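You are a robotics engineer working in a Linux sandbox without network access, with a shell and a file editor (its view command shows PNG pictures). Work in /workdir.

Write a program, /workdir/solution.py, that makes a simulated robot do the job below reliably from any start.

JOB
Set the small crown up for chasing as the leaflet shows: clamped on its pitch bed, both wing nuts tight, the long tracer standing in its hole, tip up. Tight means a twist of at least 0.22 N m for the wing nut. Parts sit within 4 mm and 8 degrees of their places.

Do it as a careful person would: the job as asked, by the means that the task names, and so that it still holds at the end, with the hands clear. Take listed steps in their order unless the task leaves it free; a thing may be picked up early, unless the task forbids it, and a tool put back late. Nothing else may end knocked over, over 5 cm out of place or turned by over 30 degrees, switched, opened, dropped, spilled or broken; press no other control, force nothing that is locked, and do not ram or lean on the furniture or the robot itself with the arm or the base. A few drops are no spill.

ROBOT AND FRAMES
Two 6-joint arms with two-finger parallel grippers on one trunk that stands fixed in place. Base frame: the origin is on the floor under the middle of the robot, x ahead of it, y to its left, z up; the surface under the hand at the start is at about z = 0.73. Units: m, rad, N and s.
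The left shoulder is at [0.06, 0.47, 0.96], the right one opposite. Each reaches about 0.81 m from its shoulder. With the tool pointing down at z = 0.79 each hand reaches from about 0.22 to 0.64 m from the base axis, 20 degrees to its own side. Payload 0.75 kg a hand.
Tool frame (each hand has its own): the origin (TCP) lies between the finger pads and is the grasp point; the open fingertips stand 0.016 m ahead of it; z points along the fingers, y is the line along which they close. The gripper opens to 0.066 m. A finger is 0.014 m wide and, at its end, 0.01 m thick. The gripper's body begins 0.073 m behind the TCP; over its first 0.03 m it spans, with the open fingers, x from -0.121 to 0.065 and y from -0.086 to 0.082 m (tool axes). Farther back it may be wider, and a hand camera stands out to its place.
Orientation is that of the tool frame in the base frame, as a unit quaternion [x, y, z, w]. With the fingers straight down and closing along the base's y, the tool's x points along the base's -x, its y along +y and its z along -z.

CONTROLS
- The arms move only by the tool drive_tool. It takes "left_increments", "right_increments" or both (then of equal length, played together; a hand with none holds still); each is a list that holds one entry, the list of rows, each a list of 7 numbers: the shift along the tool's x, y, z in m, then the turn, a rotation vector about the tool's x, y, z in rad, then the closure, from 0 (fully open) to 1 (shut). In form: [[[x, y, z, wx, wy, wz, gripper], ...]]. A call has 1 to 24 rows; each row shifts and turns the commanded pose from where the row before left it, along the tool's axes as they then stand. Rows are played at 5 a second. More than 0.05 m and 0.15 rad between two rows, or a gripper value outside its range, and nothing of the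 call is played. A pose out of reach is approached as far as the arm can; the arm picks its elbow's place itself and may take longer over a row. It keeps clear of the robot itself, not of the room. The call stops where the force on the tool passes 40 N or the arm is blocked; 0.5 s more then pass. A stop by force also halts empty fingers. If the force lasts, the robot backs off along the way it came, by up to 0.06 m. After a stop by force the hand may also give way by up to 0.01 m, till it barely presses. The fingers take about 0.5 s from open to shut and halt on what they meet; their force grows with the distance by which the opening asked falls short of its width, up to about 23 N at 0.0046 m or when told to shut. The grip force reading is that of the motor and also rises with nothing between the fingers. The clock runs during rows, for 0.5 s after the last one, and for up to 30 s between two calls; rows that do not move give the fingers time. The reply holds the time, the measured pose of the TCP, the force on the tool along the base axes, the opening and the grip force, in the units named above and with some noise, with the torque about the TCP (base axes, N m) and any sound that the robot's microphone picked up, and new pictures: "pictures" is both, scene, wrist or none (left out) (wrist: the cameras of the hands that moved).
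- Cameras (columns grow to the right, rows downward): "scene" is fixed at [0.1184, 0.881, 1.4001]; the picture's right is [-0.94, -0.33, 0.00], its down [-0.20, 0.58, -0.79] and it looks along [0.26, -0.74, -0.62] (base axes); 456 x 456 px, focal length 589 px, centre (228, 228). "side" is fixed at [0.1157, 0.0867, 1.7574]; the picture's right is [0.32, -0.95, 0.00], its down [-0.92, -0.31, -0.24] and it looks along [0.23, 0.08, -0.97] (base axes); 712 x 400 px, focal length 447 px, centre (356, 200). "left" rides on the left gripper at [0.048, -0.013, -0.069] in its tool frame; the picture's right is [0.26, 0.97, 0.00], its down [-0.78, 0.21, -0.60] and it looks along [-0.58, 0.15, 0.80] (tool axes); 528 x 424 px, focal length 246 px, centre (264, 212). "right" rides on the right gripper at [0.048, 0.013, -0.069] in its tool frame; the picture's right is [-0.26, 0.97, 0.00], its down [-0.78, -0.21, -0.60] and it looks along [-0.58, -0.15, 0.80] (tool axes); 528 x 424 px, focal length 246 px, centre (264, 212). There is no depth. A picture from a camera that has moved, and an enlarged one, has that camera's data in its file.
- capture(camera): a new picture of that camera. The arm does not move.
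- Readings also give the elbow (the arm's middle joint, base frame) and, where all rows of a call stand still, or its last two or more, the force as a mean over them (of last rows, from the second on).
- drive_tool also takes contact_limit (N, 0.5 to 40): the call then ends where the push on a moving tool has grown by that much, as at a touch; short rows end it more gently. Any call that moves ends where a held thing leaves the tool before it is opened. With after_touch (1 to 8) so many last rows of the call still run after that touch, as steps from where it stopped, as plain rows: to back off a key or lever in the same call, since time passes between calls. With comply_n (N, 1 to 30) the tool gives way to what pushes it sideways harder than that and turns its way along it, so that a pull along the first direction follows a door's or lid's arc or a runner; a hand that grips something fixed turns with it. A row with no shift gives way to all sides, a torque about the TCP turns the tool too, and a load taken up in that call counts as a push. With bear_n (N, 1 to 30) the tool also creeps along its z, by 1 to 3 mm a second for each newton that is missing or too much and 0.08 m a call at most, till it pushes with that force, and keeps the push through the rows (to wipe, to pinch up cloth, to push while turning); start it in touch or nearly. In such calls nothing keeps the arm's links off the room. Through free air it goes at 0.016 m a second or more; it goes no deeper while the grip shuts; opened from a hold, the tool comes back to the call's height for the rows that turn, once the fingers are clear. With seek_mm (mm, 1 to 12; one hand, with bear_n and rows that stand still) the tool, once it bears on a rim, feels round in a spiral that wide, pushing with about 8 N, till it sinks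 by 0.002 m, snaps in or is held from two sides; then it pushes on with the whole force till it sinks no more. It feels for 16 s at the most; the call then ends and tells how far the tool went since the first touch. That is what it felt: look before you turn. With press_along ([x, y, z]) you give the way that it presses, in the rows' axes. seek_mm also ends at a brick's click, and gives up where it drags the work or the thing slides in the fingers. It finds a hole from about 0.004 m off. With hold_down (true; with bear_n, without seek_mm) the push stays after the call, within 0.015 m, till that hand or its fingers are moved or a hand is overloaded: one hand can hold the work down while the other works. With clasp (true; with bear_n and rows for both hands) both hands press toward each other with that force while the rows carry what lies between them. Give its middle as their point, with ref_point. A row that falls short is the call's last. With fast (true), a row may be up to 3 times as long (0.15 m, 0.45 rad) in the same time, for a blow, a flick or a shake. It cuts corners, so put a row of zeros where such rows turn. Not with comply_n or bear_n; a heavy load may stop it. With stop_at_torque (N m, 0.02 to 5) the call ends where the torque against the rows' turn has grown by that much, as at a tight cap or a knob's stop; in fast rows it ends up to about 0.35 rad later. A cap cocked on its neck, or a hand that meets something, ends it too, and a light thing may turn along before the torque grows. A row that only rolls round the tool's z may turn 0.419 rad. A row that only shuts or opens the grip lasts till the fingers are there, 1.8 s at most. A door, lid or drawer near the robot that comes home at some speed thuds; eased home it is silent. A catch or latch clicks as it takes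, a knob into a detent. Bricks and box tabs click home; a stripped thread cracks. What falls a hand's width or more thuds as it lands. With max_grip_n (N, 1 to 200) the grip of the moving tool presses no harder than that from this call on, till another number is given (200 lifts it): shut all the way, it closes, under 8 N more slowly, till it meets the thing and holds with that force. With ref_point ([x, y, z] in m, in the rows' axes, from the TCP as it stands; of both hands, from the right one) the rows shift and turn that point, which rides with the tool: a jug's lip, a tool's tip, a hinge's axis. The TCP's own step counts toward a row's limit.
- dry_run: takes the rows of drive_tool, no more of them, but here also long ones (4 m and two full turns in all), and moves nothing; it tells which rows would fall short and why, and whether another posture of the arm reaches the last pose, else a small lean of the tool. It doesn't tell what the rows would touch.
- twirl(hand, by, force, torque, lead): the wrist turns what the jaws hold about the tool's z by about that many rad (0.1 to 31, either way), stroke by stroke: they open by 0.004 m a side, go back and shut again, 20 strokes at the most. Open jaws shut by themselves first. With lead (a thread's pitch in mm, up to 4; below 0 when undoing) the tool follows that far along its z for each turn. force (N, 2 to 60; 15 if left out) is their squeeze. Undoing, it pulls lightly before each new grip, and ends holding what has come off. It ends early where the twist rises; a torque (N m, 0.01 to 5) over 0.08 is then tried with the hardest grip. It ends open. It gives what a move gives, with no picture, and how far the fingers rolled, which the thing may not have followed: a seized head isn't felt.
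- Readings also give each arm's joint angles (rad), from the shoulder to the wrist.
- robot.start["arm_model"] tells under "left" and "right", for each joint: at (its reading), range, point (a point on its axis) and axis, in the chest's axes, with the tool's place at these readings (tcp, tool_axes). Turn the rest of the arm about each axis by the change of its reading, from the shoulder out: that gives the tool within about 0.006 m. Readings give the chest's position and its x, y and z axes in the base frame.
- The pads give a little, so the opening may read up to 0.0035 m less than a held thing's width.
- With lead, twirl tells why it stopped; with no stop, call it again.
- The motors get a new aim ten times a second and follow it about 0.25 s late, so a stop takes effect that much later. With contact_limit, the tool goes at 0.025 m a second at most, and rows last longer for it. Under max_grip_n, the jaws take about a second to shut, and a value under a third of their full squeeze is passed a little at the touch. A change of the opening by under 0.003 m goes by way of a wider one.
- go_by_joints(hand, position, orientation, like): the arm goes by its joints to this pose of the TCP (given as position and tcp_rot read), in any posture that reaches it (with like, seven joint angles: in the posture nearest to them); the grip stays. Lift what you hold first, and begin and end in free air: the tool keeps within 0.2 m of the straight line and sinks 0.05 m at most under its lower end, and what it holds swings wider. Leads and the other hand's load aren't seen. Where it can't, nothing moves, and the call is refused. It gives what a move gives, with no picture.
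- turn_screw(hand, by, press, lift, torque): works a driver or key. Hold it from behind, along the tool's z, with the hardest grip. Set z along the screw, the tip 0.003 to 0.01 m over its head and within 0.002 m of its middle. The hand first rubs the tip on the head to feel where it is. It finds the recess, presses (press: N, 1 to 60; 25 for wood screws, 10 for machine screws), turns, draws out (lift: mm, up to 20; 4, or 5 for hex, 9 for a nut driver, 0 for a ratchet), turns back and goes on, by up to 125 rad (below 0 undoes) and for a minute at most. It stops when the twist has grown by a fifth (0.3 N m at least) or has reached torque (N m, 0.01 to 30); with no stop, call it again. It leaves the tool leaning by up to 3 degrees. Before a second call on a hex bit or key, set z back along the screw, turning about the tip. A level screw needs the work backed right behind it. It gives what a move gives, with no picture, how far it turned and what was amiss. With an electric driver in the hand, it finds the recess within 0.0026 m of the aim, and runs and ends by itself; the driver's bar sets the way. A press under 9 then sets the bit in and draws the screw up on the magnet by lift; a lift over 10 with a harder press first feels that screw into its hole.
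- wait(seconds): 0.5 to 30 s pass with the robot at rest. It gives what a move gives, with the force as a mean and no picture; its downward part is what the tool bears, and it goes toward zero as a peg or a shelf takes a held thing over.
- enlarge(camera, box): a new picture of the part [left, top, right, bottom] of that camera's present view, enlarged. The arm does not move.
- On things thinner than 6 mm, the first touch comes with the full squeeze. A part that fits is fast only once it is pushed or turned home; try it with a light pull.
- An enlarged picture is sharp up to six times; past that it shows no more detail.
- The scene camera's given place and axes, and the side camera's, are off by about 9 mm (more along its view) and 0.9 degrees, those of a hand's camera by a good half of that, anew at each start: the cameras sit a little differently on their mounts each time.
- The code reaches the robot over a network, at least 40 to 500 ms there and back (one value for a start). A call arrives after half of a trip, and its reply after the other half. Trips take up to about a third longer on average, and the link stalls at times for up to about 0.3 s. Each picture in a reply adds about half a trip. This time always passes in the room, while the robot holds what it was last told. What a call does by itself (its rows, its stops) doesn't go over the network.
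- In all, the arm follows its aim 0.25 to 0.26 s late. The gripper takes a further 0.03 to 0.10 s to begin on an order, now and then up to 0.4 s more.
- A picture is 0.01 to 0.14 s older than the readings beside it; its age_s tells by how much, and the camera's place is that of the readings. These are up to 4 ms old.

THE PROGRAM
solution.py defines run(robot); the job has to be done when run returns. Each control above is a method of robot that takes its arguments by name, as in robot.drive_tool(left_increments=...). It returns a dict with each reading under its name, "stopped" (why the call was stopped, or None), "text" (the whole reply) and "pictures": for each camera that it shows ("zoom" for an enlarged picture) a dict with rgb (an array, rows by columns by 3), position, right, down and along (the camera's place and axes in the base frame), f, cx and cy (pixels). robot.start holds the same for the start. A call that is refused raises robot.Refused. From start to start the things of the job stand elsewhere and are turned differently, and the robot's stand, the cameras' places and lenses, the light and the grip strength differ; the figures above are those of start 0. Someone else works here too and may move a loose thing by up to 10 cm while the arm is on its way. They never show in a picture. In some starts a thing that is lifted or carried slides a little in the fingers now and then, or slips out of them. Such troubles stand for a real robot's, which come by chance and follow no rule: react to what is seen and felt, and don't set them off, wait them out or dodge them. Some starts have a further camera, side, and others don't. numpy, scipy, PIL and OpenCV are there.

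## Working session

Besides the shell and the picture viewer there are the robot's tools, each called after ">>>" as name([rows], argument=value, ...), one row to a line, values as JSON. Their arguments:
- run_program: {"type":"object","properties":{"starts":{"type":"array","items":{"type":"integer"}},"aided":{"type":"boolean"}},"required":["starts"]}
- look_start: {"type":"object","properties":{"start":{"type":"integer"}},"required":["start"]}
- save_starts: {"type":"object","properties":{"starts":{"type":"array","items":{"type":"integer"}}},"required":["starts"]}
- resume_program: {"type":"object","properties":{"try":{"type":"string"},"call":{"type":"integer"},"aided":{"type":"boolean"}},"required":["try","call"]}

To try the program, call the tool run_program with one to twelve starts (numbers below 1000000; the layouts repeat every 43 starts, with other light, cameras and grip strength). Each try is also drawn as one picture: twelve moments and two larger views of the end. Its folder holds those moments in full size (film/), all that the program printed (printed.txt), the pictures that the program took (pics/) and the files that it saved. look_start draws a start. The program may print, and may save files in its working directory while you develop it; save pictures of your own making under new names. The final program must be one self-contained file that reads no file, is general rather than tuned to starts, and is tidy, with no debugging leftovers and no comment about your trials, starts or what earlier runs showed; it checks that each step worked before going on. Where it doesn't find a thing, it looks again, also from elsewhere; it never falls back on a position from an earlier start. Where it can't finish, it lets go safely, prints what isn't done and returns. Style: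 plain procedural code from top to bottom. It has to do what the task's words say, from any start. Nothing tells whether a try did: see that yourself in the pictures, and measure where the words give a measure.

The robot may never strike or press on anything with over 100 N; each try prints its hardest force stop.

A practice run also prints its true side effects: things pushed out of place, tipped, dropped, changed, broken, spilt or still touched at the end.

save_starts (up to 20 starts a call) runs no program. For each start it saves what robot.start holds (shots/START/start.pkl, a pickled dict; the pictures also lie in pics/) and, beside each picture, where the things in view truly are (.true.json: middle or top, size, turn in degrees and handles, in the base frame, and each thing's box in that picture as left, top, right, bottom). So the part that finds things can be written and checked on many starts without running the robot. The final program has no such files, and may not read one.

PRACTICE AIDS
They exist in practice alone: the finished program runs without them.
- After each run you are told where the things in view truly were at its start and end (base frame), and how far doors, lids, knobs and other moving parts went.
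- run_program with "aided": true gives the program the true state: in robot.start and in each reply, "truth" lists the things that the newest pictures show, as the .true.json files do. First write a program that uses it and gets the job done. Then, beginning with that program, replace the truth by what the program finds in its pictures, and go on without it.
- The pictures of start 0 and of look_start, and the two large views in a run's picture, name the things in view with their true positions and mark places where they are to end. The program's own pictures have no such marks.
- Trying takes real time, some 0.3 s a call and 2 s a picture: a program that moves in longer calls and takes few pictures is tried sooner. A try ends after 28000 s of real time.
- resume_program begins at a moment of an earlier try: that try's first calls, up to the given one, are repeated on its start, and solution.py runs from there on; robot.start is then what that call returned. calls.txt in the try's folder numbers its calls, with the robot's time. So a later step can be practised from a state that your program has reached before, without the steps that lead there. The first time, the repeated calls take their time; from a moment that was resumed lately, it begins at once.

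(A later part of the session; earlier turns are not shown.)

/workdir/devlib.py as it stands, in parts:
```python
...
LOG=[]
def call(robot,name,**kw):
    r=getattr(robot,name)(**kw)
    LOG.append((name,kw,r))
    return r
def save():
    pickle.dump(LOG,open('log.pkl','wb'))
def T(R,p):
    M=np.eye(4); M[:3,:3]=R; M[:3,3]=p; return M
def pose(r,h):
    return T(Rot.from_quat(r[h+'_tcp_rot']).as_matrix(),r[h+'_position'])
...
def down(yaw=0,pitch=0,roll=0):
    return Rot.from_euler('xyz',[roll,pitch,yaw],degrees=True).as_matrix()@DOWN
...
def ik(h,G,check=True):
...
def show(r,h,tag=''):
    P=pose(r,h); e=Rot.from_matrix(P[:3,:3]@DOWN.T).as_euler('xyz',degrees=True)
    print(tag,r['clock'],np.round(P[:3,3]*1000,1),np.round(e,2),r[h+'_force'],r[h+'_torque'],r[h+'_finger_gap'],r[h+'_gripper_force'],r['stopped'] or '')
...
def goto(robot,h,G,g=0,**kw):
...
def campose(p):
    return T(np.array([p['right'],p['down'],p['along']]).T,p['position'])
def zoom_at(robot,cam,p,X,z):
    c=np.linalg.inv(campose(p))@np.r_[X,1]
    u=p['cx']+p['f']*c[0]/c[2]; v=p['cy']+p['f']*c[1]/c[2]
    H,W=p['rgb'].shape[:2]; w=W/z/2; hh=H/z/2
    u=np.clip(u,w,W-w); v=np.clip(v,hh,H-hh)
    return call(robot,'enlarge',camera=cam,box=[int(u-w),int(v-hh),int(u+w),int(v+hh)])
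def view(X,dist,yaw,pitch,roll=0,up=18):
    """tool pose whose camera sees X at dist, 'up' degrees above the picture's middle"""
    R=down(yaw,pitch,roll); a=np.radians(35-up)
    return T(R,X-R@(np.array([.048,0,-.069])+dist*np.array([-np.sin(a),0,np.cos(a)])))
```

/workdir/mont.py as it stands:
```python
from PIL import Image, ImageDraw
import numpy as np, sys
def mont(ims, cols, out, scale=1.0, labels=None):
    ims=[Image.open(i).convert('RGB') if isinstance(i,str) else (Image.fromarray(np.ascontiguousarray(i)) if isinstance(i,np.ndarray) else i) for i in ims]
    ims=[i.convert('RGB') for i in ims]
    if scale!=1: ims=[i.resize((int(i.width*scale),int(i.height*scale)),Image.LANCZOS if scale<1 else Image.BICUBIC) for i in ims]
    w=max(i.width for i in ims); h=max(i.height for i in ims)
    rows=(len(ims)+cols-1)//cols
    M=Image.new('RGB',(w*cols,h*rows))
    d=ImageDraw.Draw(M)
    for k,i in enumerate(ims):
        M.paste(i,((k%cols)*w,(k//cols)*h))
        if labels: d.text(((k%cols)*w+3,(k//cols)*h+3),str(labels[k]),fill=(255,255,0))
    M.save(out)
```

View /workdir/pics/a.png

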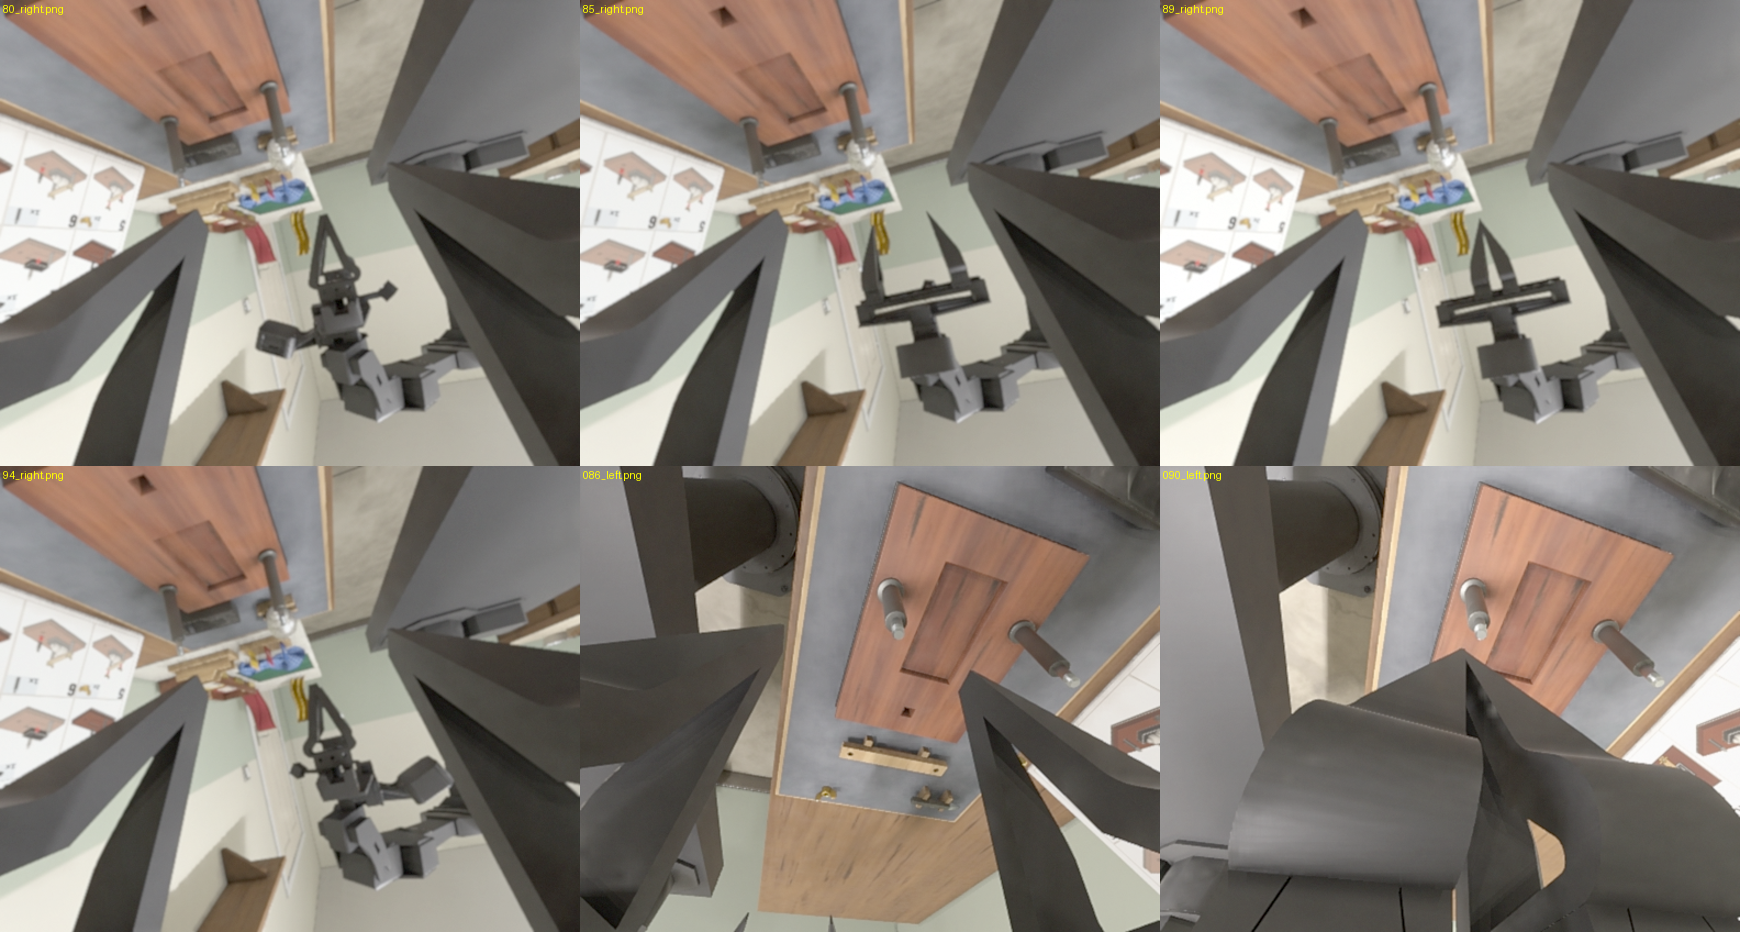

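```bash
cd /workdir; cat > vis0.py <<'E'
import numpy as np, cv2, pickle
from devlib import *
from scipy.optimize import least_squares
np.set_printoptions(precision=4,suppress=True,linewidth=200)
def pics(run):
    L=pickle.load(open(f'runs/{run}/log.pkl','rb')); out=[]; last=None; cam=None
    for n,kw,r in L:
        if 'clock' in r: last=r
        for c,p in r['pictures'].items():
            p=dict(p); p['cam']=kw.get('camera',c) if c=='zoom' else c; p['kind']=c; p['r']=last; out.append(p)
    return out
def proj(p,C,X):
    c=(np.atleast_2d(X)-C[:3,3])@C[:3,:3]
    return c[:,:2]/c[:,2:]*p['f']+[p['cx']-.5,p['cy']-.5]
def back(p,C,uv,z):
    uv=np.atleast_2d(uv).astype(float); d=np.c_[(uv-[p['cx']-.5,p['cy']-.5])/p['f'],np.ones(len(uv))]@C[:3,:3].T
    return C[:3,3]+d*((z-C[2,3])/d[:,2:])
def ortho(p,C,z,x0,x1,y0,y1,res):
    X,Y=np.meshgrid(np.arange(x1,x0,-res),np.arange(y1,y0,-res),indexing='ij')
    uv=proj(p,C,np.c_[X.ravel(),Y.ravel(),np.full(X.size,z)]).reshape(*X.shape,2).astype(np.float32)
    return cv2.remap(p['rgb'],uv[...,0],uv[...,1],cv2.INTER_CUBIC)
def delta(x): return T(Rot.from_rotvec(x[3:6]).as_matrix(),x[:3])
E
cat > an2.py <<'E'
from vis0 import *
from mont import mont
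P=[p for p in pics('007_start3')]
for i,p in enumerate(P): print(i,p['kind'],p['cam'],p['f'],end=' | ')
ims=[];lab=[]
for i in [4,6,8,11,32,33]:
    p=P[i]; ims.append(ortho(p,campose(p),.777,.417-.12,.417+.12,.052-.16,.052+.16,.0006)); lab.append(i)
mont(ims,3,'pics/a.png',1,lab)
E
python3 an2.py
```

```text
0 scene scene 626.4 | 1 right right 245.8 | 2 left left 245.8 | 3 side side 443.7 | 4 left left 245.8 | 5 left left 245.8 | 6 left left 245.8 | 7 left left 245.8 | 8 left left 245.8 | 9 left left 245.8 | 10 left left 245.8 | 11 left left 245.8 | 12 left left 245.8 | 13 left left 245.8 | 14 left left 245.8 | 15 zoom left 540.8 | 16 left left 245.8 | 17 zoom left 540.8 | 18 left left 245.8 | 19 zoom left 540.8 | 20 left left 245.8 | 21 zoom left 540.0 | 22 left left 245.8 | 23 zoom left 540.8 | 24 left left 245.8 | 25 zoom left 540.0 | 26 left left 245.8 | 27 zoom left 540.0 | 28 left left 245.8 | 29 zoom left 540.0 | 30 left left 245.8 | 31 zoom left 540.0 | 32 right right 245.8 | 33 right right 245.8 | 34 right right 245.8 | 35 right right 245.8 | 36 right right 245.8 | 37 zoom right 393.3 | 38 right right 245.8 | 39 zoom right 393.3 | 40 right right 245.8 | 41 zoom right 393.3 | 42 right right 245.8 | 43 zoom right 540.0 | 44 right right 245.8 | 45 zoom right 540.0 | 46 right right 245.8 | 47 zoom right 540.0 | 48 right right 245.8 | 49 zoom right 983.2 | 50 right right 245.8 | 51 zoom right 983.2 | 52 right right 245.8 | 53 zoom right 983.2 | 54 right right 245.8 | 55 left left 245.8 | 56 right right 245.8 | 57 left left 245.8 | 58 right right 245.8 | 59 left left 245.8 | 60 right right 245.8 | 61 left left 245.8 | 
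```

View /workdir/pics/a.png

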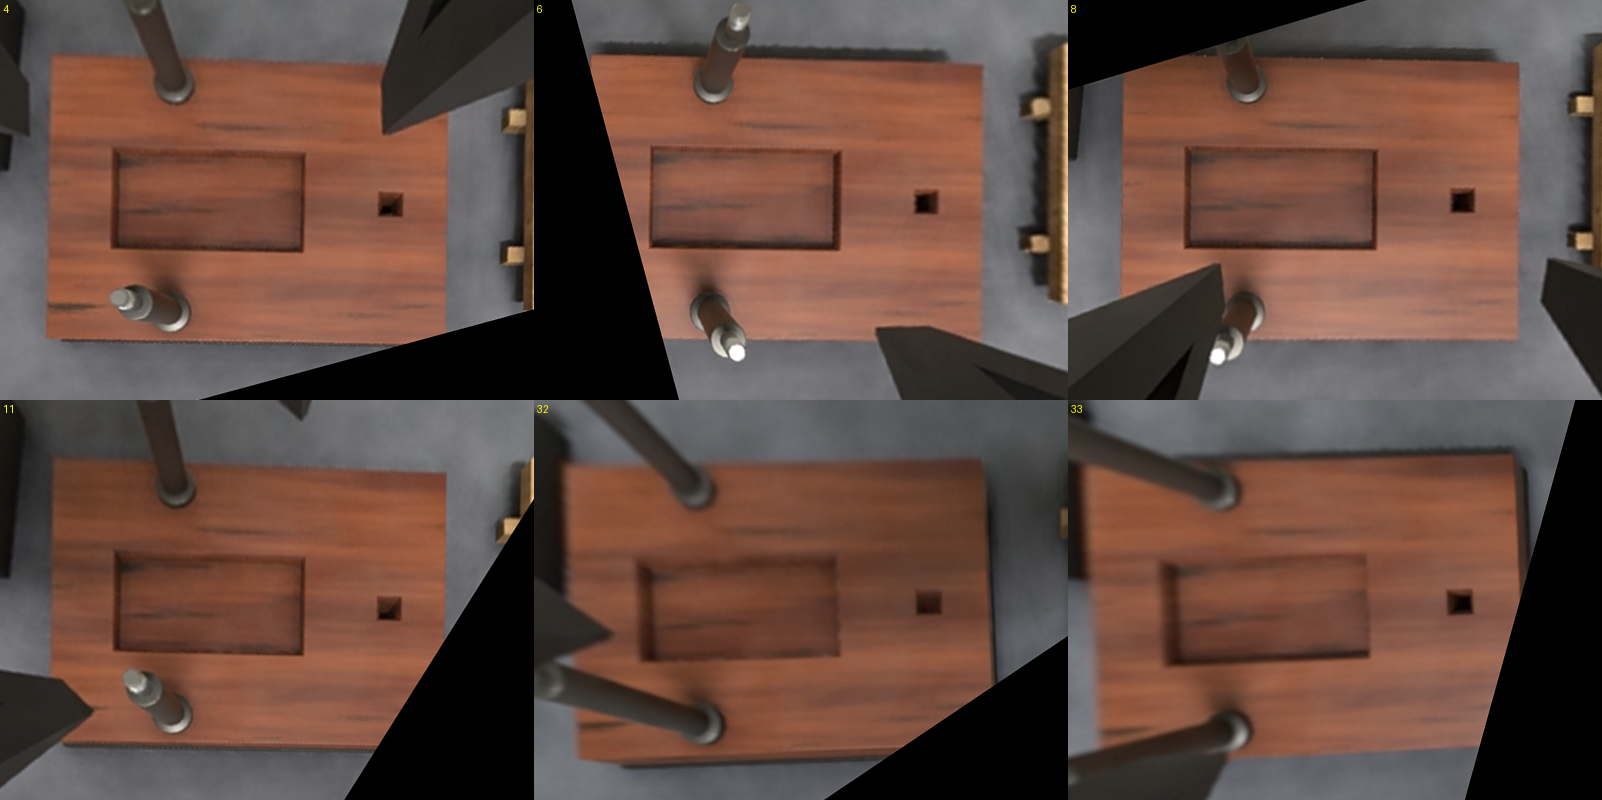

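```bash
cd /workdir; python3 -c "
from mont import *
import pickle
L=lambda s,c: pickle.load(open(f'shots/{s}/start.pkl','rb'))['pictures'][c]['rgb'][:260]
S=list(range(0,48,2))
mont([L(s,'right' if s%4 else 'left') for s in S],4,'pics/a.png',0.8,S)
"
```

```text
(no output)
```

View /workdir/pics/a.png

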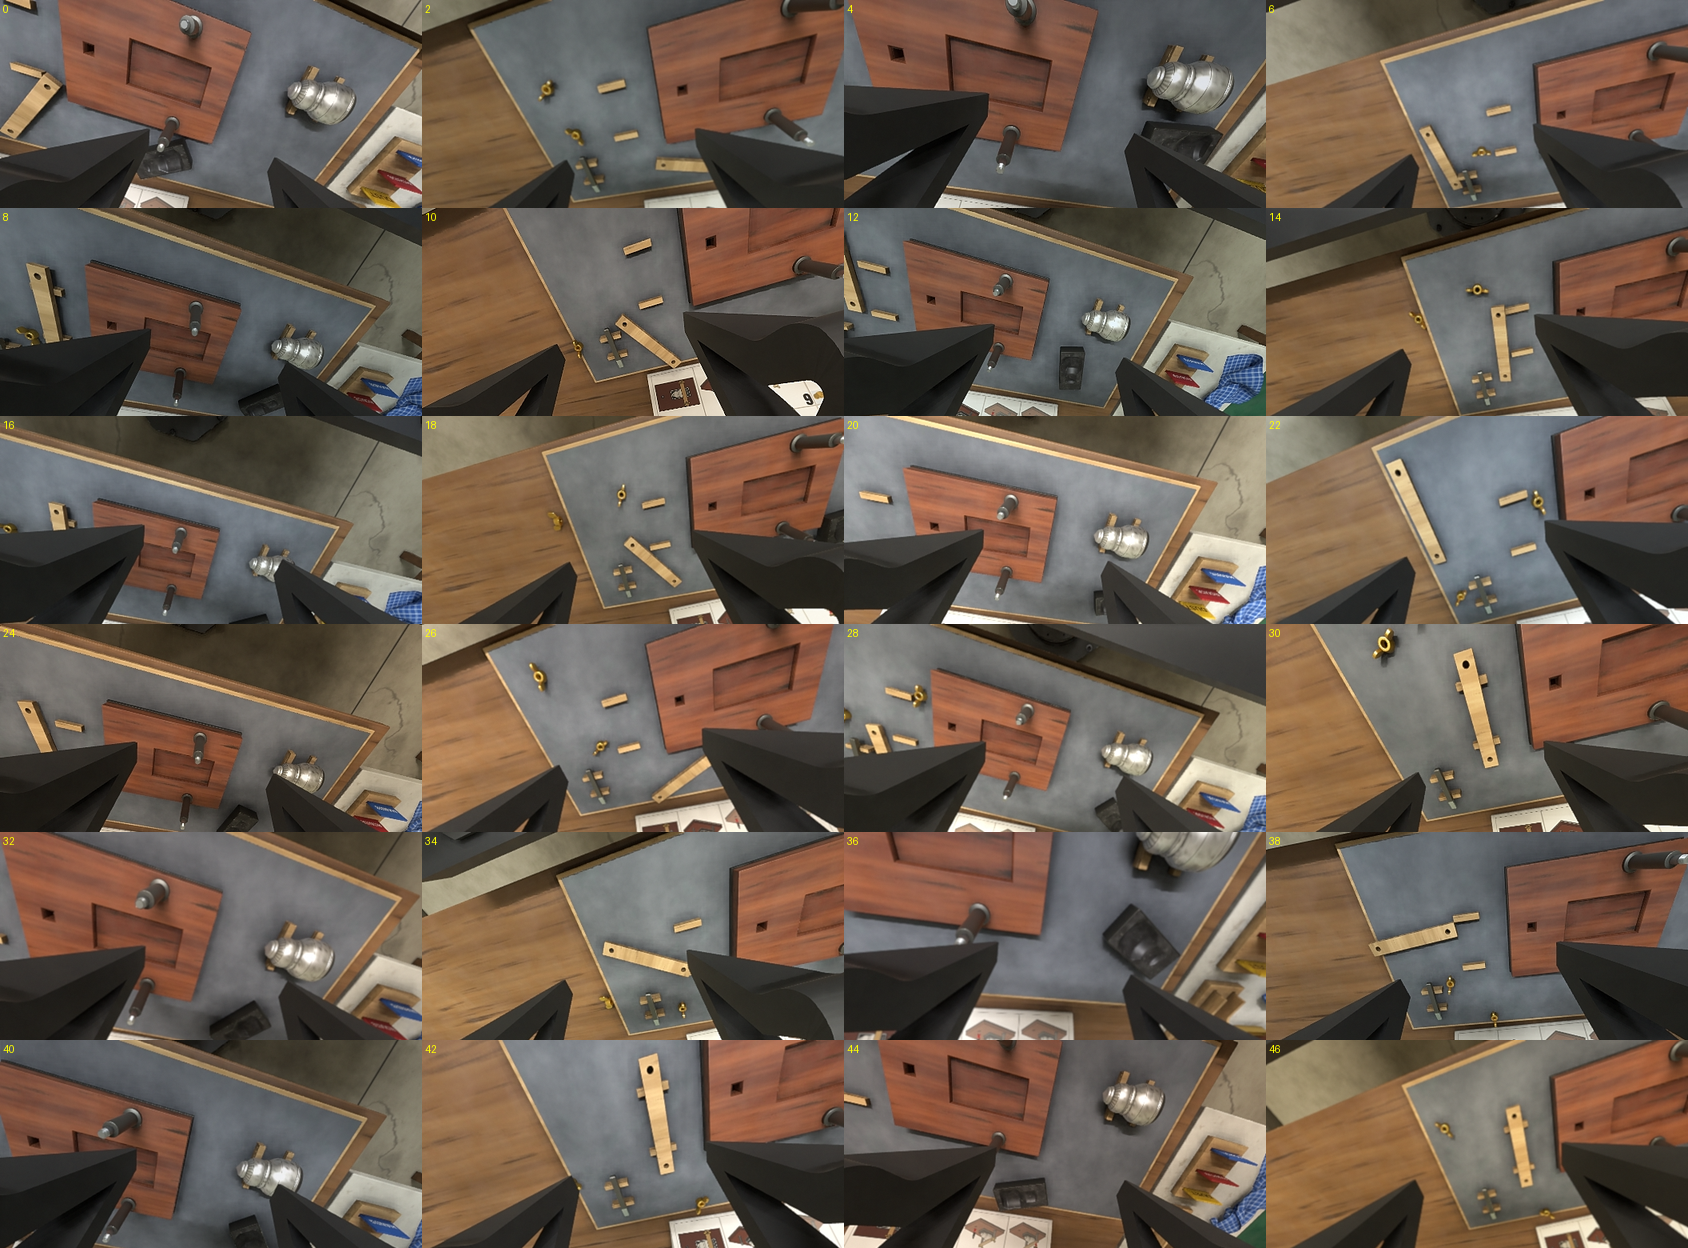

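```bash
cd /workdir; cat > fit0.py <<'E'
from vis0 import *
from scipy.spatial import ConvexHull
def solid(points):
    hull=ConvexHull(points); eq=hull.equations
    i,k=np.nonzero(hull.neighbors>np.arange(len(eq))[:,None]); j=hull.neighbors[i,k]
    bend=(eq[i,:3]*eq[j,:3]).sum(1); i,j,k,bend=[v[bend<.99999] for v in (i,j,k,bend)]
    a=hull.points[hull.simplices[i,(k+1)%3]]; b=hull.points[hull.simplices[i,(k+2)%3]]
    return dict(planes=np.unique(eq.round(7),axis=0),edges=np.stack([a,b,eq[i,:3],eq[j,:3]],1),sharp=bend<.8,points=hull.points[hull.vertices])
def box(x,y,z): return solid([[a,b,c] for a in x for b in y for c in z])
def ring(r,z,at=(0,0),n=24):
    t=np.arange(n)*2*np.pi/n
    return np.c_[at[0]+r*np.cos(t),at[1]+r*np.sin(t),np.full(n,z)]
def turned(prof,at=(0,0),n=24): return solid(np.vstack([ring(r,z,at,n) for r,z in prof]))
def mark(loop,normal):
    loop=np.array(loop,float); n=np.tile(normal,(len(loop),1))
    return dict(planes=None,edges=np.stack([loop,np.roll(loop,-1,0),n,n],1),sharp=np.ones(len(loop),bool))
def rect(x,y,z): return [[x[0],y[0],z],[x[1],y[0],z],[x[1],y[1],z],[x[0],y[1],z]]
def hidden(X,eye,planes):
    s=X@planes[:,:3].T+planes[:,3]+1e-4; e=planes[:,:3]@eye+planes[:,3]+1e-4
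    with np.errstate(all='ignore'): t=s/(s-e)
    lo=np.where(s>0,np.where(e<0,t,2),0).max(1); hi=np.where((s<=0)&(e>0),t,1).min(1)
    return lo<hi
def outline(model,eye,angle):
    out=[]
    for k,b in enumerate(model):
        if b.get('mute'): continue
        E=b['edges']; f0=((eye-E[:,0])*E[:,2]).sum(1)>0; f1=((eye-E[:,0])*E[:,3]).sum(1)>0
        use=(f0!=f1)|(f0&f1&b['sharp']); E=E[use]; sil=(f0!=f1)[use]
        d=E[:,1]-E[:,0]; v=eye-E[:,0]
        L=np.linalg.norm(np.cross(d,v),axis=1)/(v*v).sum(1)/angle
        c=np.r_[0,np.cumsum(L)]; s=np.arange(.5,c[-1]); i=np.searchsorted(c,s)-1
        X=E[i,0]+d[i]*((s-c[i])/L[i])[:,None]
        N=np.cross(d[i],eye-X); N*=np.where((N*(E[i,2]+E[i,3])).sum(1)<0,-1,1)[:,None]/np.linalg.norm(N,axis=1)[:,None]
        out.append(np.c_[X,N,sil[i],np.full(len(i),k)])
    out=np.vstack(out)
    for b in model:
        if b['planes'] is not None: out=out[~hidden(out[:,:3],eye,b['planes'])]
    return out
def draw(p,C,model,im=None,scale=1,col=(0,255,0)):
    if im is None: im=cv2.resize(p['rgb'],None,fx=scale,fy=scale,interpolation=cv2.INTER_CUBIC)
    o=outline(model,C[:3,3],3/p['f']/scale)
    for u,v in np.round((proj(p,C,o[:,:3])+.5)*scale-.5).astype(int):
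        if 0<=u<im.shape[1] and 0<=v<im.shape[0]: im[v,u]=col
    return im
def fitcam(p,C,model,radii=(16,8,4,3),mask=None,sig=None):
    """C camera in the model frame"""
    im=cv2.GaussianBlur(p['rgb'].astype(np.float32),(0,0),.7)@np.array([[.33,.33,.33],[1.2,-1.2,0],[.6,.6,-1.2]],np.float32).T
    H,W=im.shape[:2]; C0=C.copy(); xt=np.zeros(6)
    for R in radii:
        o=outline(model,C[:3,3],4/p['f']); X=o[:,:3]; N=o[:,3:6]
        uv=proj(p,C,X); n=(N@C[:3,:3])[:,:2]; n/=np.linalg.norm(n,axis=1)[:,None]
        ok=(uv>R+1).all(1)&(uv<[W-R-2,H-R-2]).all(1)&((X-C[:3,3])@C[:3,2]>.01)
        if mask is not None: ok[ok]=~mask[uv[ok,1].astype(int),uv[ok,0].astype(int)]
        X,uv,n,o=X[ok],uv[ok],n[ok],o[ok]
        s=np.arange(-R-.5,R+.6,.5); g=(uv[:,None]+n[:,None]*s[:,None]).astype(np.float32)
        pr=cv2.remap(im,g[...,0],g[...,1],cv2.INTER_CUBIC); resp=np.linalg.norm(pr[:,2:]-pr[:,:-2],axis=2); s=s[1:-1]
        pk=(resp[:,1:-1]>=resp[:,:-2])&(resp[:,1:-1]>resp[:,2:])
        pos=s[1:-1]+.25*(resp[:,:-2]-resp[:,2:])/np.minimum(resp[:,:-2]-2*resp[:,1:-1]+resp[:,2:],-1e-6)
        st=pk*resp[:,1:-1]**2/(resp[:,1:-1]**2+8**2); pos=np.where(pk,pos,0)
        Jm=np.stack([((proj(p,C,X@delta(e)[:3,:3].T+e[:3])-uv)*n).sum(1)/1e-5 for e in np.eye(6)*1e-5],1)
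        x=np.zeros(6); I=np.diag(1/np.array(sig if sig is not None else [.03]*3+[.1]*3)**2)
        for sg in np.geomspace(R/2,max(R/6,.6),8):
            w=st*np.exp(-.5*((pos-(Jm@x)[:,None])/sg)**2); tot=w.sum(1)
            m=(w*pos).sum(1)/(tot+1e-9); wt=tot/(tot+.15)
            x=np.linalg.solve((Jm.T*wt)@Jm/sg**2+I,(Jm.T*wt)@m/sg**2-I@xt)
        C=np.linalg.inv(delta(x))@C; xt+=x
    return C,dict(score=wt.mean(),X=X,res=m-Jm@x,wt=wt,o=o,uv=uv+n*m[:,None],n=n,rms=np.sqrt((wt*(m-Jm@x)**2).sum()/wt.sum()))
def basemodel(top=.032,foot=.006,pk=(.0305,.023,.058),hole=(-.085,.0075),sx=.068,sy=.044,rf=.011,hf=.004,rp=.0075,zs=.1,zt=.1235):
    m=[box((-.085,.085),(-.12,.12),(foot,top)),dict(box((-.087,.087),(-.122,.122),(0,foot)),mute=True),
       mark(rect((-pk[0],pk[0]),(pk[1]-pk[2],pk[1]+pk[2]),top),(0,0,1)),mark(rect((-hole[1],hole[1]),(hole[0]-hole[1],hole[0]+hole[1]),top),(0,0,1))]
    for x in (-sx,sx):
        m+=[turned([(rf,top),(rf,top+hf)],(x,sy)),turned([(rp,top+hf),(rp,zs)],(x,sy)),turned([(.004,zs),(.004,zt)],(x,sy))]
    return m
E
cat > an3.py <<'E'
from fit0 import *
from mont import mont
P=pics('007_start3'); B=T(np.eye(3),[.417,.052,.745]); M=basemodel()
ims=[]
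for i in [4,5,6,7,8,9,10,11,12,13,32,33,34,35,57]:
    p=P[i]; C0=np.linalg.inv(B)@campose(p); C,inf=fitcam(p,C0,M)
    print(i,round(inf['score'],2),round(inf['rms'],2),(C[:3,3]-C0[:3,3])*1000,np.degrees(Rot.from_matrix(C[:3,:3]@C0[:3,:3].T).as_rotvec()))
    if i in (4,9,33,57): ims.append(draw(p,C,M,scale=2)[:560,100:1000])
mont(ims,2,'pics/a.png')
E
python3 an3.py
```

```text
4 0.73 0.48 [ -2.3829 -10.3243   0.4437] [-0.526  -0.5589  0.9169]
5 0.71 0.5 [-2.7923 -7.8209  4.0922] [-1.0335 -0.002   0.9459]
6 0.71 0.47 [-3.4648 -5.0603 -0.1066] [-1.0153 -0.3433  0.7986]
7 0.72 0.49 [-2.8766 -3.5291 -0.4858] [-1.0107 -0.3096  0.6376]
8 0.7 0.49 [-0.8032 -5.1664  1.9661] [-0.7376  0.0509  0.6298]
9 0.7 0.53 [-4.3934 -4.072   3.1931] [-1.0131 -0.5249  1.3845]
10 0.72 0.49 [-2.1296 -9.2964  4.6547] [-0.7208  0.046   0.9996]
11 0.67 0.54 [ 0.799  -7.2439  4.891 ] [-1.1912  0.0128  0.8579]
12 0.68 0.44 [ 1.413  -6.7596  4.477 ] [-0.5263 -0.3001  1.0603]
13 0.73 0.46 [ -1.7561 -10.4341   0.7798] [-0.515  -0.5027  0.9654]
32 0.6 0.53 [ 1.1191  0.7437 -3.207 ] [-1.1116 -0.052  -2.3397]
33 0.64 0.49 [-0.4406  0.2972 -3.5933] [-1.9614  0.4023 -2.204 ]
34 0.61 0.55 [-1.0326  3.6538 -1.481 ] [-1.3975  1.0268 -1.6926]
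35 0.61 0.57 [-3.5127 -0.4998 -9.3968] [-1.138  -0.5676 -2.5171]
57 0.65 0.57 [-2.103  -9.3914  5.1754] [-0.248   0.4526  1.3865]
```

View /workdir/pics/a.png

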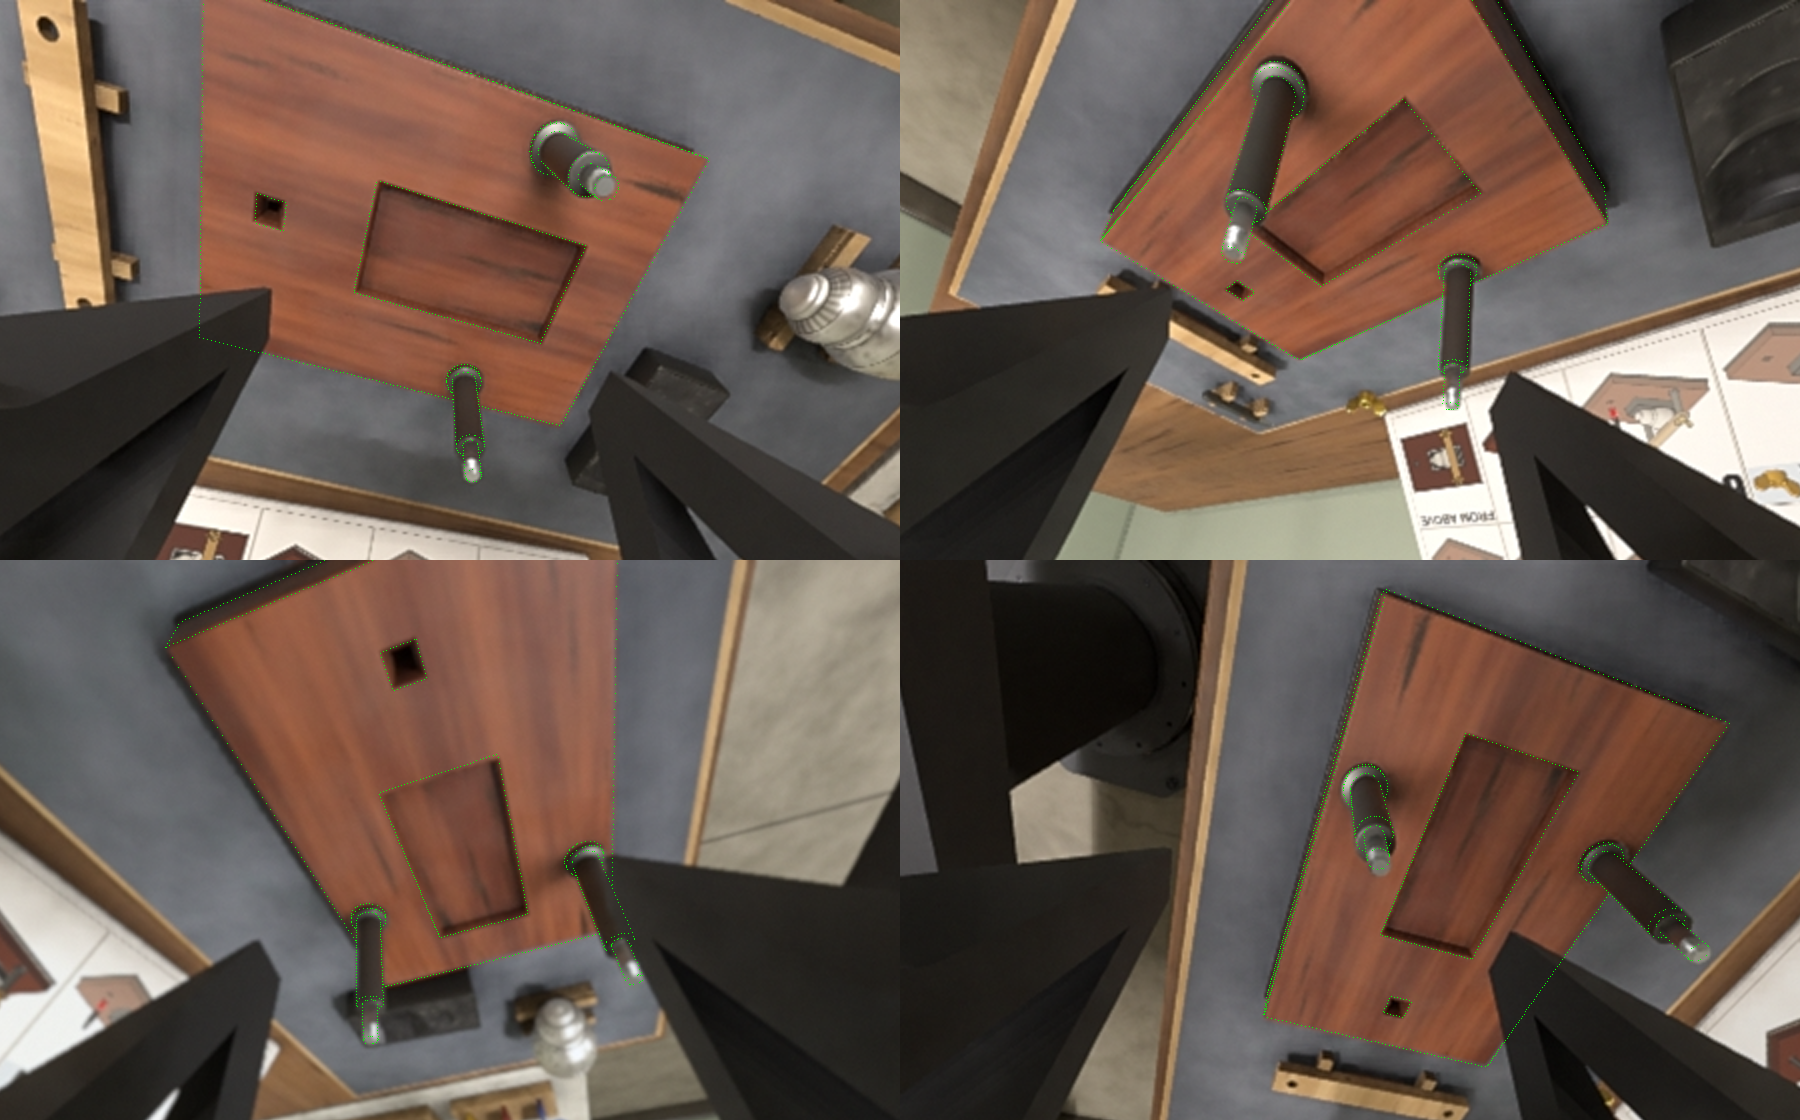

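```bash
cd /workdir; cat devlib.py > solution.py; cat >> solution.py <<'E'
def shot(robot,h,X,dist,y,p,zs,ro=0,via=None,up=18):
    G=view(np.array(X),dist,y,p,ro,up)
    if ik(h,G) is None: print('skip',X,dist,y,p,G[:3,3]); return
    if via:
        A=G.copy(); A[2,3]=via; goto(robot,h,A)
    r=goto(robot,h,G); call(robot,'wait',seconds=2); r=call(robot,'drive_tool',**{h+'_increments':[[[0,0,0,0,0,0,0]]]},pictures='wrist'); show(r,h,'shot')
    for Y,z in zs: zoom_at(robot,h,r['pictures'][h],np.array(Y),z)
    if via: goto(robot,h,A)
    return r
def run(robot):
    r=robot.start; LOG.append(('start',{},r))
    c=np.array([.417,.052,.745])
    goto(robot,'left',T(down(0),[0.33,0.40,1.05]))
    goto(robot,'right',T(down(0),[0.33,-0.25,1.0]))
    s1=c+[-.068,.044,.11]; s2=c+[.068,.044,.11]; ho=c+[0,-.085,.03]
    shot(robot,'right',c+[-.02,.0,.06],.21,80,-48,[(s1,6),(s2,6),(s1-[0,0,.07],5),(ho,6)],via=.95)
    shot(robot,'right',ho,.19,80,0,[(ho,6),(c+[0,-.03,.03],3)],via=.95)
    shot(robot,'right',c+[.02,-.19,.015],.24,85,-52,[(c+[.02,-.19,.015],2.5),(c+[.0,-.19,.015],6),(c+[-.04,-.19,.015],6)],via=.93)
    tr=np.array([.55,-.233,.764])
    shot(robot,'right',tr,.20,80,-48,[(tr,2.5),(tr+[.04,0,0],6),(tr-[.04,0,0],6)],via=.93)
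    nu=np.array([.356,-.27,.756])
    shot(robot,'right',nu,.24,124,-52,[(nu,6)],via=.93)
    goto(robot,'right',T(down(0),[0.33,-0.35,1.0]))
    cr=np.array([.377,.297,.78])
    shot(robot,'left',cr,.24,0,10,[(cr,3)],via=.98)
    shot(robot,'left',cr,.24,-50,-45,[(cr,3)],via=.98)
    bd=np.array([.498,.236,.76])
    shot(robot,'left',bd,.26,-85,-35,[(bd,3)],via=.98)
    shot(robot,'left',c+[0,.03,.05],.22,-90,-40,[(s1,6),(s2,6),(c+[0,-.03,.03],4)],via=.98)
    goto(robot,'left',T(down(0),[0.33,0.3,1.0]))
    goto(robot,'right',T(down(90,-60),[0.33,-0.05,0.99]))
    for y,g in ((0,0),(-90,0),(-90,1),(-90,.6),(-180,0)):
        r=goto(robot,'left',T(down(y),[0.33,0.10,0.98]),g)
        r=call(robot,'wait',seconds=1); show(r,'left')
        p=call(robot,'capture',camera='right')['pictures']['right']; zoom_at(robot,'right',p,pose(r,'left')[:3,3]+[0,0,.02],3.5)
        p=call(robot,'capture',camera='left')['pictures']['left']; zoom_at(robot,'left',p,pose(r,'left')[:3,3]-[0,0,.01],2 if g==0 else 3)
    save()
E
```

```text
(no output)
```

>>> run_program(starts=[3], aided=true)

```text
start 3: the program ran to its end; ended at 174 s after 99 calls; force stops 0; side effects: none; picture: runs/008_start3/film.png
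truly, at the start (base frame, m): pitch bed middle [0.498, 0.236, 0.76], turned 175.0 degrees; small pitch-filled crown middle [0.377, 0.297, 0.78], turned 0.0 degrees; clamp bar middle [0.437, -0.138, 0.761], turned -90.0 degrees; long tracer middle [0.55, -0.233, 0.764], turned -90.0 degrees; wing nut middle [0.356, -0.27, 0.756], turned 34.0 degrees; wing nut middle [0.621, -0.103, 0.756], turned -128.0 degrees; chasing clamp middle [0.417, 0.052, 0.807], turned -90.0 degrees; grey work board middle [0.452, 0.052, 0.747], turned -90.0 degrees
truly, at the end (base frame, m): pitch bed middle [0.498, 0.236, 0.76], turned 175.0 degrees; small pitch-filled crown middle [0.377, 0.297, 0.78], turned 0.0 degrees; clamp bar middle [0.437, -0.138, 0.761], turned -90.0 degrees; long tracer middle [0.55, -0.233, 0.764], turned -90.0 degrees; wing nut middle [0.356, -0.27, 0.756], turned 34.0 degrees; wing nut middle [0.621, -0.103, 0.756], turned -128.0 degrees; chasing clamp middle [0.417, 0.052, 0.807], turned -90.0 degrees; grey work board middle [0.452, 0.052, 0.747], turned -90.0 degrees
shot 16.0 [381.8 -52.  887. ] [  0.15 -48.54  79.61] [1.0, -0.6, 2.9] [-0.04, 0.0, 0.02] 0.0659 0.0 
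shot 30.5 [417.6 -39.5 888.8] [-6.000e-02 -2.500e-01  8.002e+01] [1.4, 2.0, 2.7] [-0.05, 0.06, 0.06] 0.0659 0.1 
shot 43.3 [ 426.7 -275.2  845.4] [ 4.000e-02 -5.288e+01  8.536e+01] [1.1, 0.5, 4.0] [0.0, 0.07, 0.05] 0.0659 0.0 
shot 55.9 [ 535.5 -328.9  839.4] [ 7.000e-02 -4.869e+01  7.982e+01] [1.2, -1.0, 3.2] [-0.07, 0.11, 0.08] 0.0659 0.0 
shot 68.9 [ 434.5 -382.4  838.7] [ -0.4  -52.56 124.21] [-0.2, 1.0, 2.5] [0.01, 0.11, -0.07] 0.0659 0.0 
shot 85.2 [386.2 293.3 946.7] [-0.77  9.87  0.39] [0.3, 1.0, 2.7] [0.06, 0.05, 0.06] 0.0661 0.0 
shot 98.1 [294.7 394.  878.1] [ -0.74 -46.12 -49.7 ] [1.0, -0.9, 3.6] [-0.09, 0.05, -0.07] 0.0661 0.0 
shot 110.1 [488.2 363.6 890.4] [ -0.14 -35.94 -84.84] [0.3, 0.2, 1.8] [0.05, -0.03, 0.01] 0.0661 0.1 
shot 121.7 [417.1 187.  895.6] [-2.000e-02 -4.056e+01 -8.947e+01] [1.0, 0.8, 2.6] [0.04, 0.07, 0.02] 0.0661 0.1 
 140.1 [327.6 101.6 978. ] [-0.12  0.23 -0.23] [-5.7, 7.5, -2.9] [-0.1, -0.03, -0.1] 0.0661 0.1 
 148.5 [329.6  99.5 979.7] [ -0.    -0.16 -89.51] [0.0, -0.5, 0.9] [0.0, 0.08, 0.09] 0.0661 0.0 
 155.3 [328.9 100.2 979.7] [-2.4e-01  8.0e-02 -9.0e+01] [-6.1, 7.7, -2.2] [-0.03, -0.08, 0.05] 0.0 22.8 
 162.6 [328.7  99.6 980.1] [-4.1e-01  8.0e-02 -9.0e+01] [0.6, -0.9, 0.4] [0.12, -0.04, 0.05] 0.026 0.1 
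 171.1 [329.   99.6 980.3] [  0.    -0.46 180.  ] [-3.5, 4.5, -2.1] [-0.01, -0.1, 0.12] 0.0662 0.0
```

```bash
cd /workdir; grep -n 'skip\|STOP\|unre' runs/008_start3/printed.txt; python3 -c "
from mont import *
from vis0 import *
P=pics('008_start3')
Z=[i for i,p in enumerate(P) if p['kind']=='zoom']
print(Z)
mont([P[i]['rgb'] for i in Z[:20]],5,'pics/a.png',.7,Z)
mont([(255*(P[i]['rgb']/255.)**.6).astype(np.uint8) for i in Z[-10:]],4,'pics/b.png',.85,Z[-10:])
"
```

```text
[5, 6, 7, 8, 10, 11, 13, 14, 15, 17, 18, 19, 21, 23, 25, 27, 29, 30, 31, 33, 35, 37, 39, 41, 43, 45, 47, 49, 51]
```

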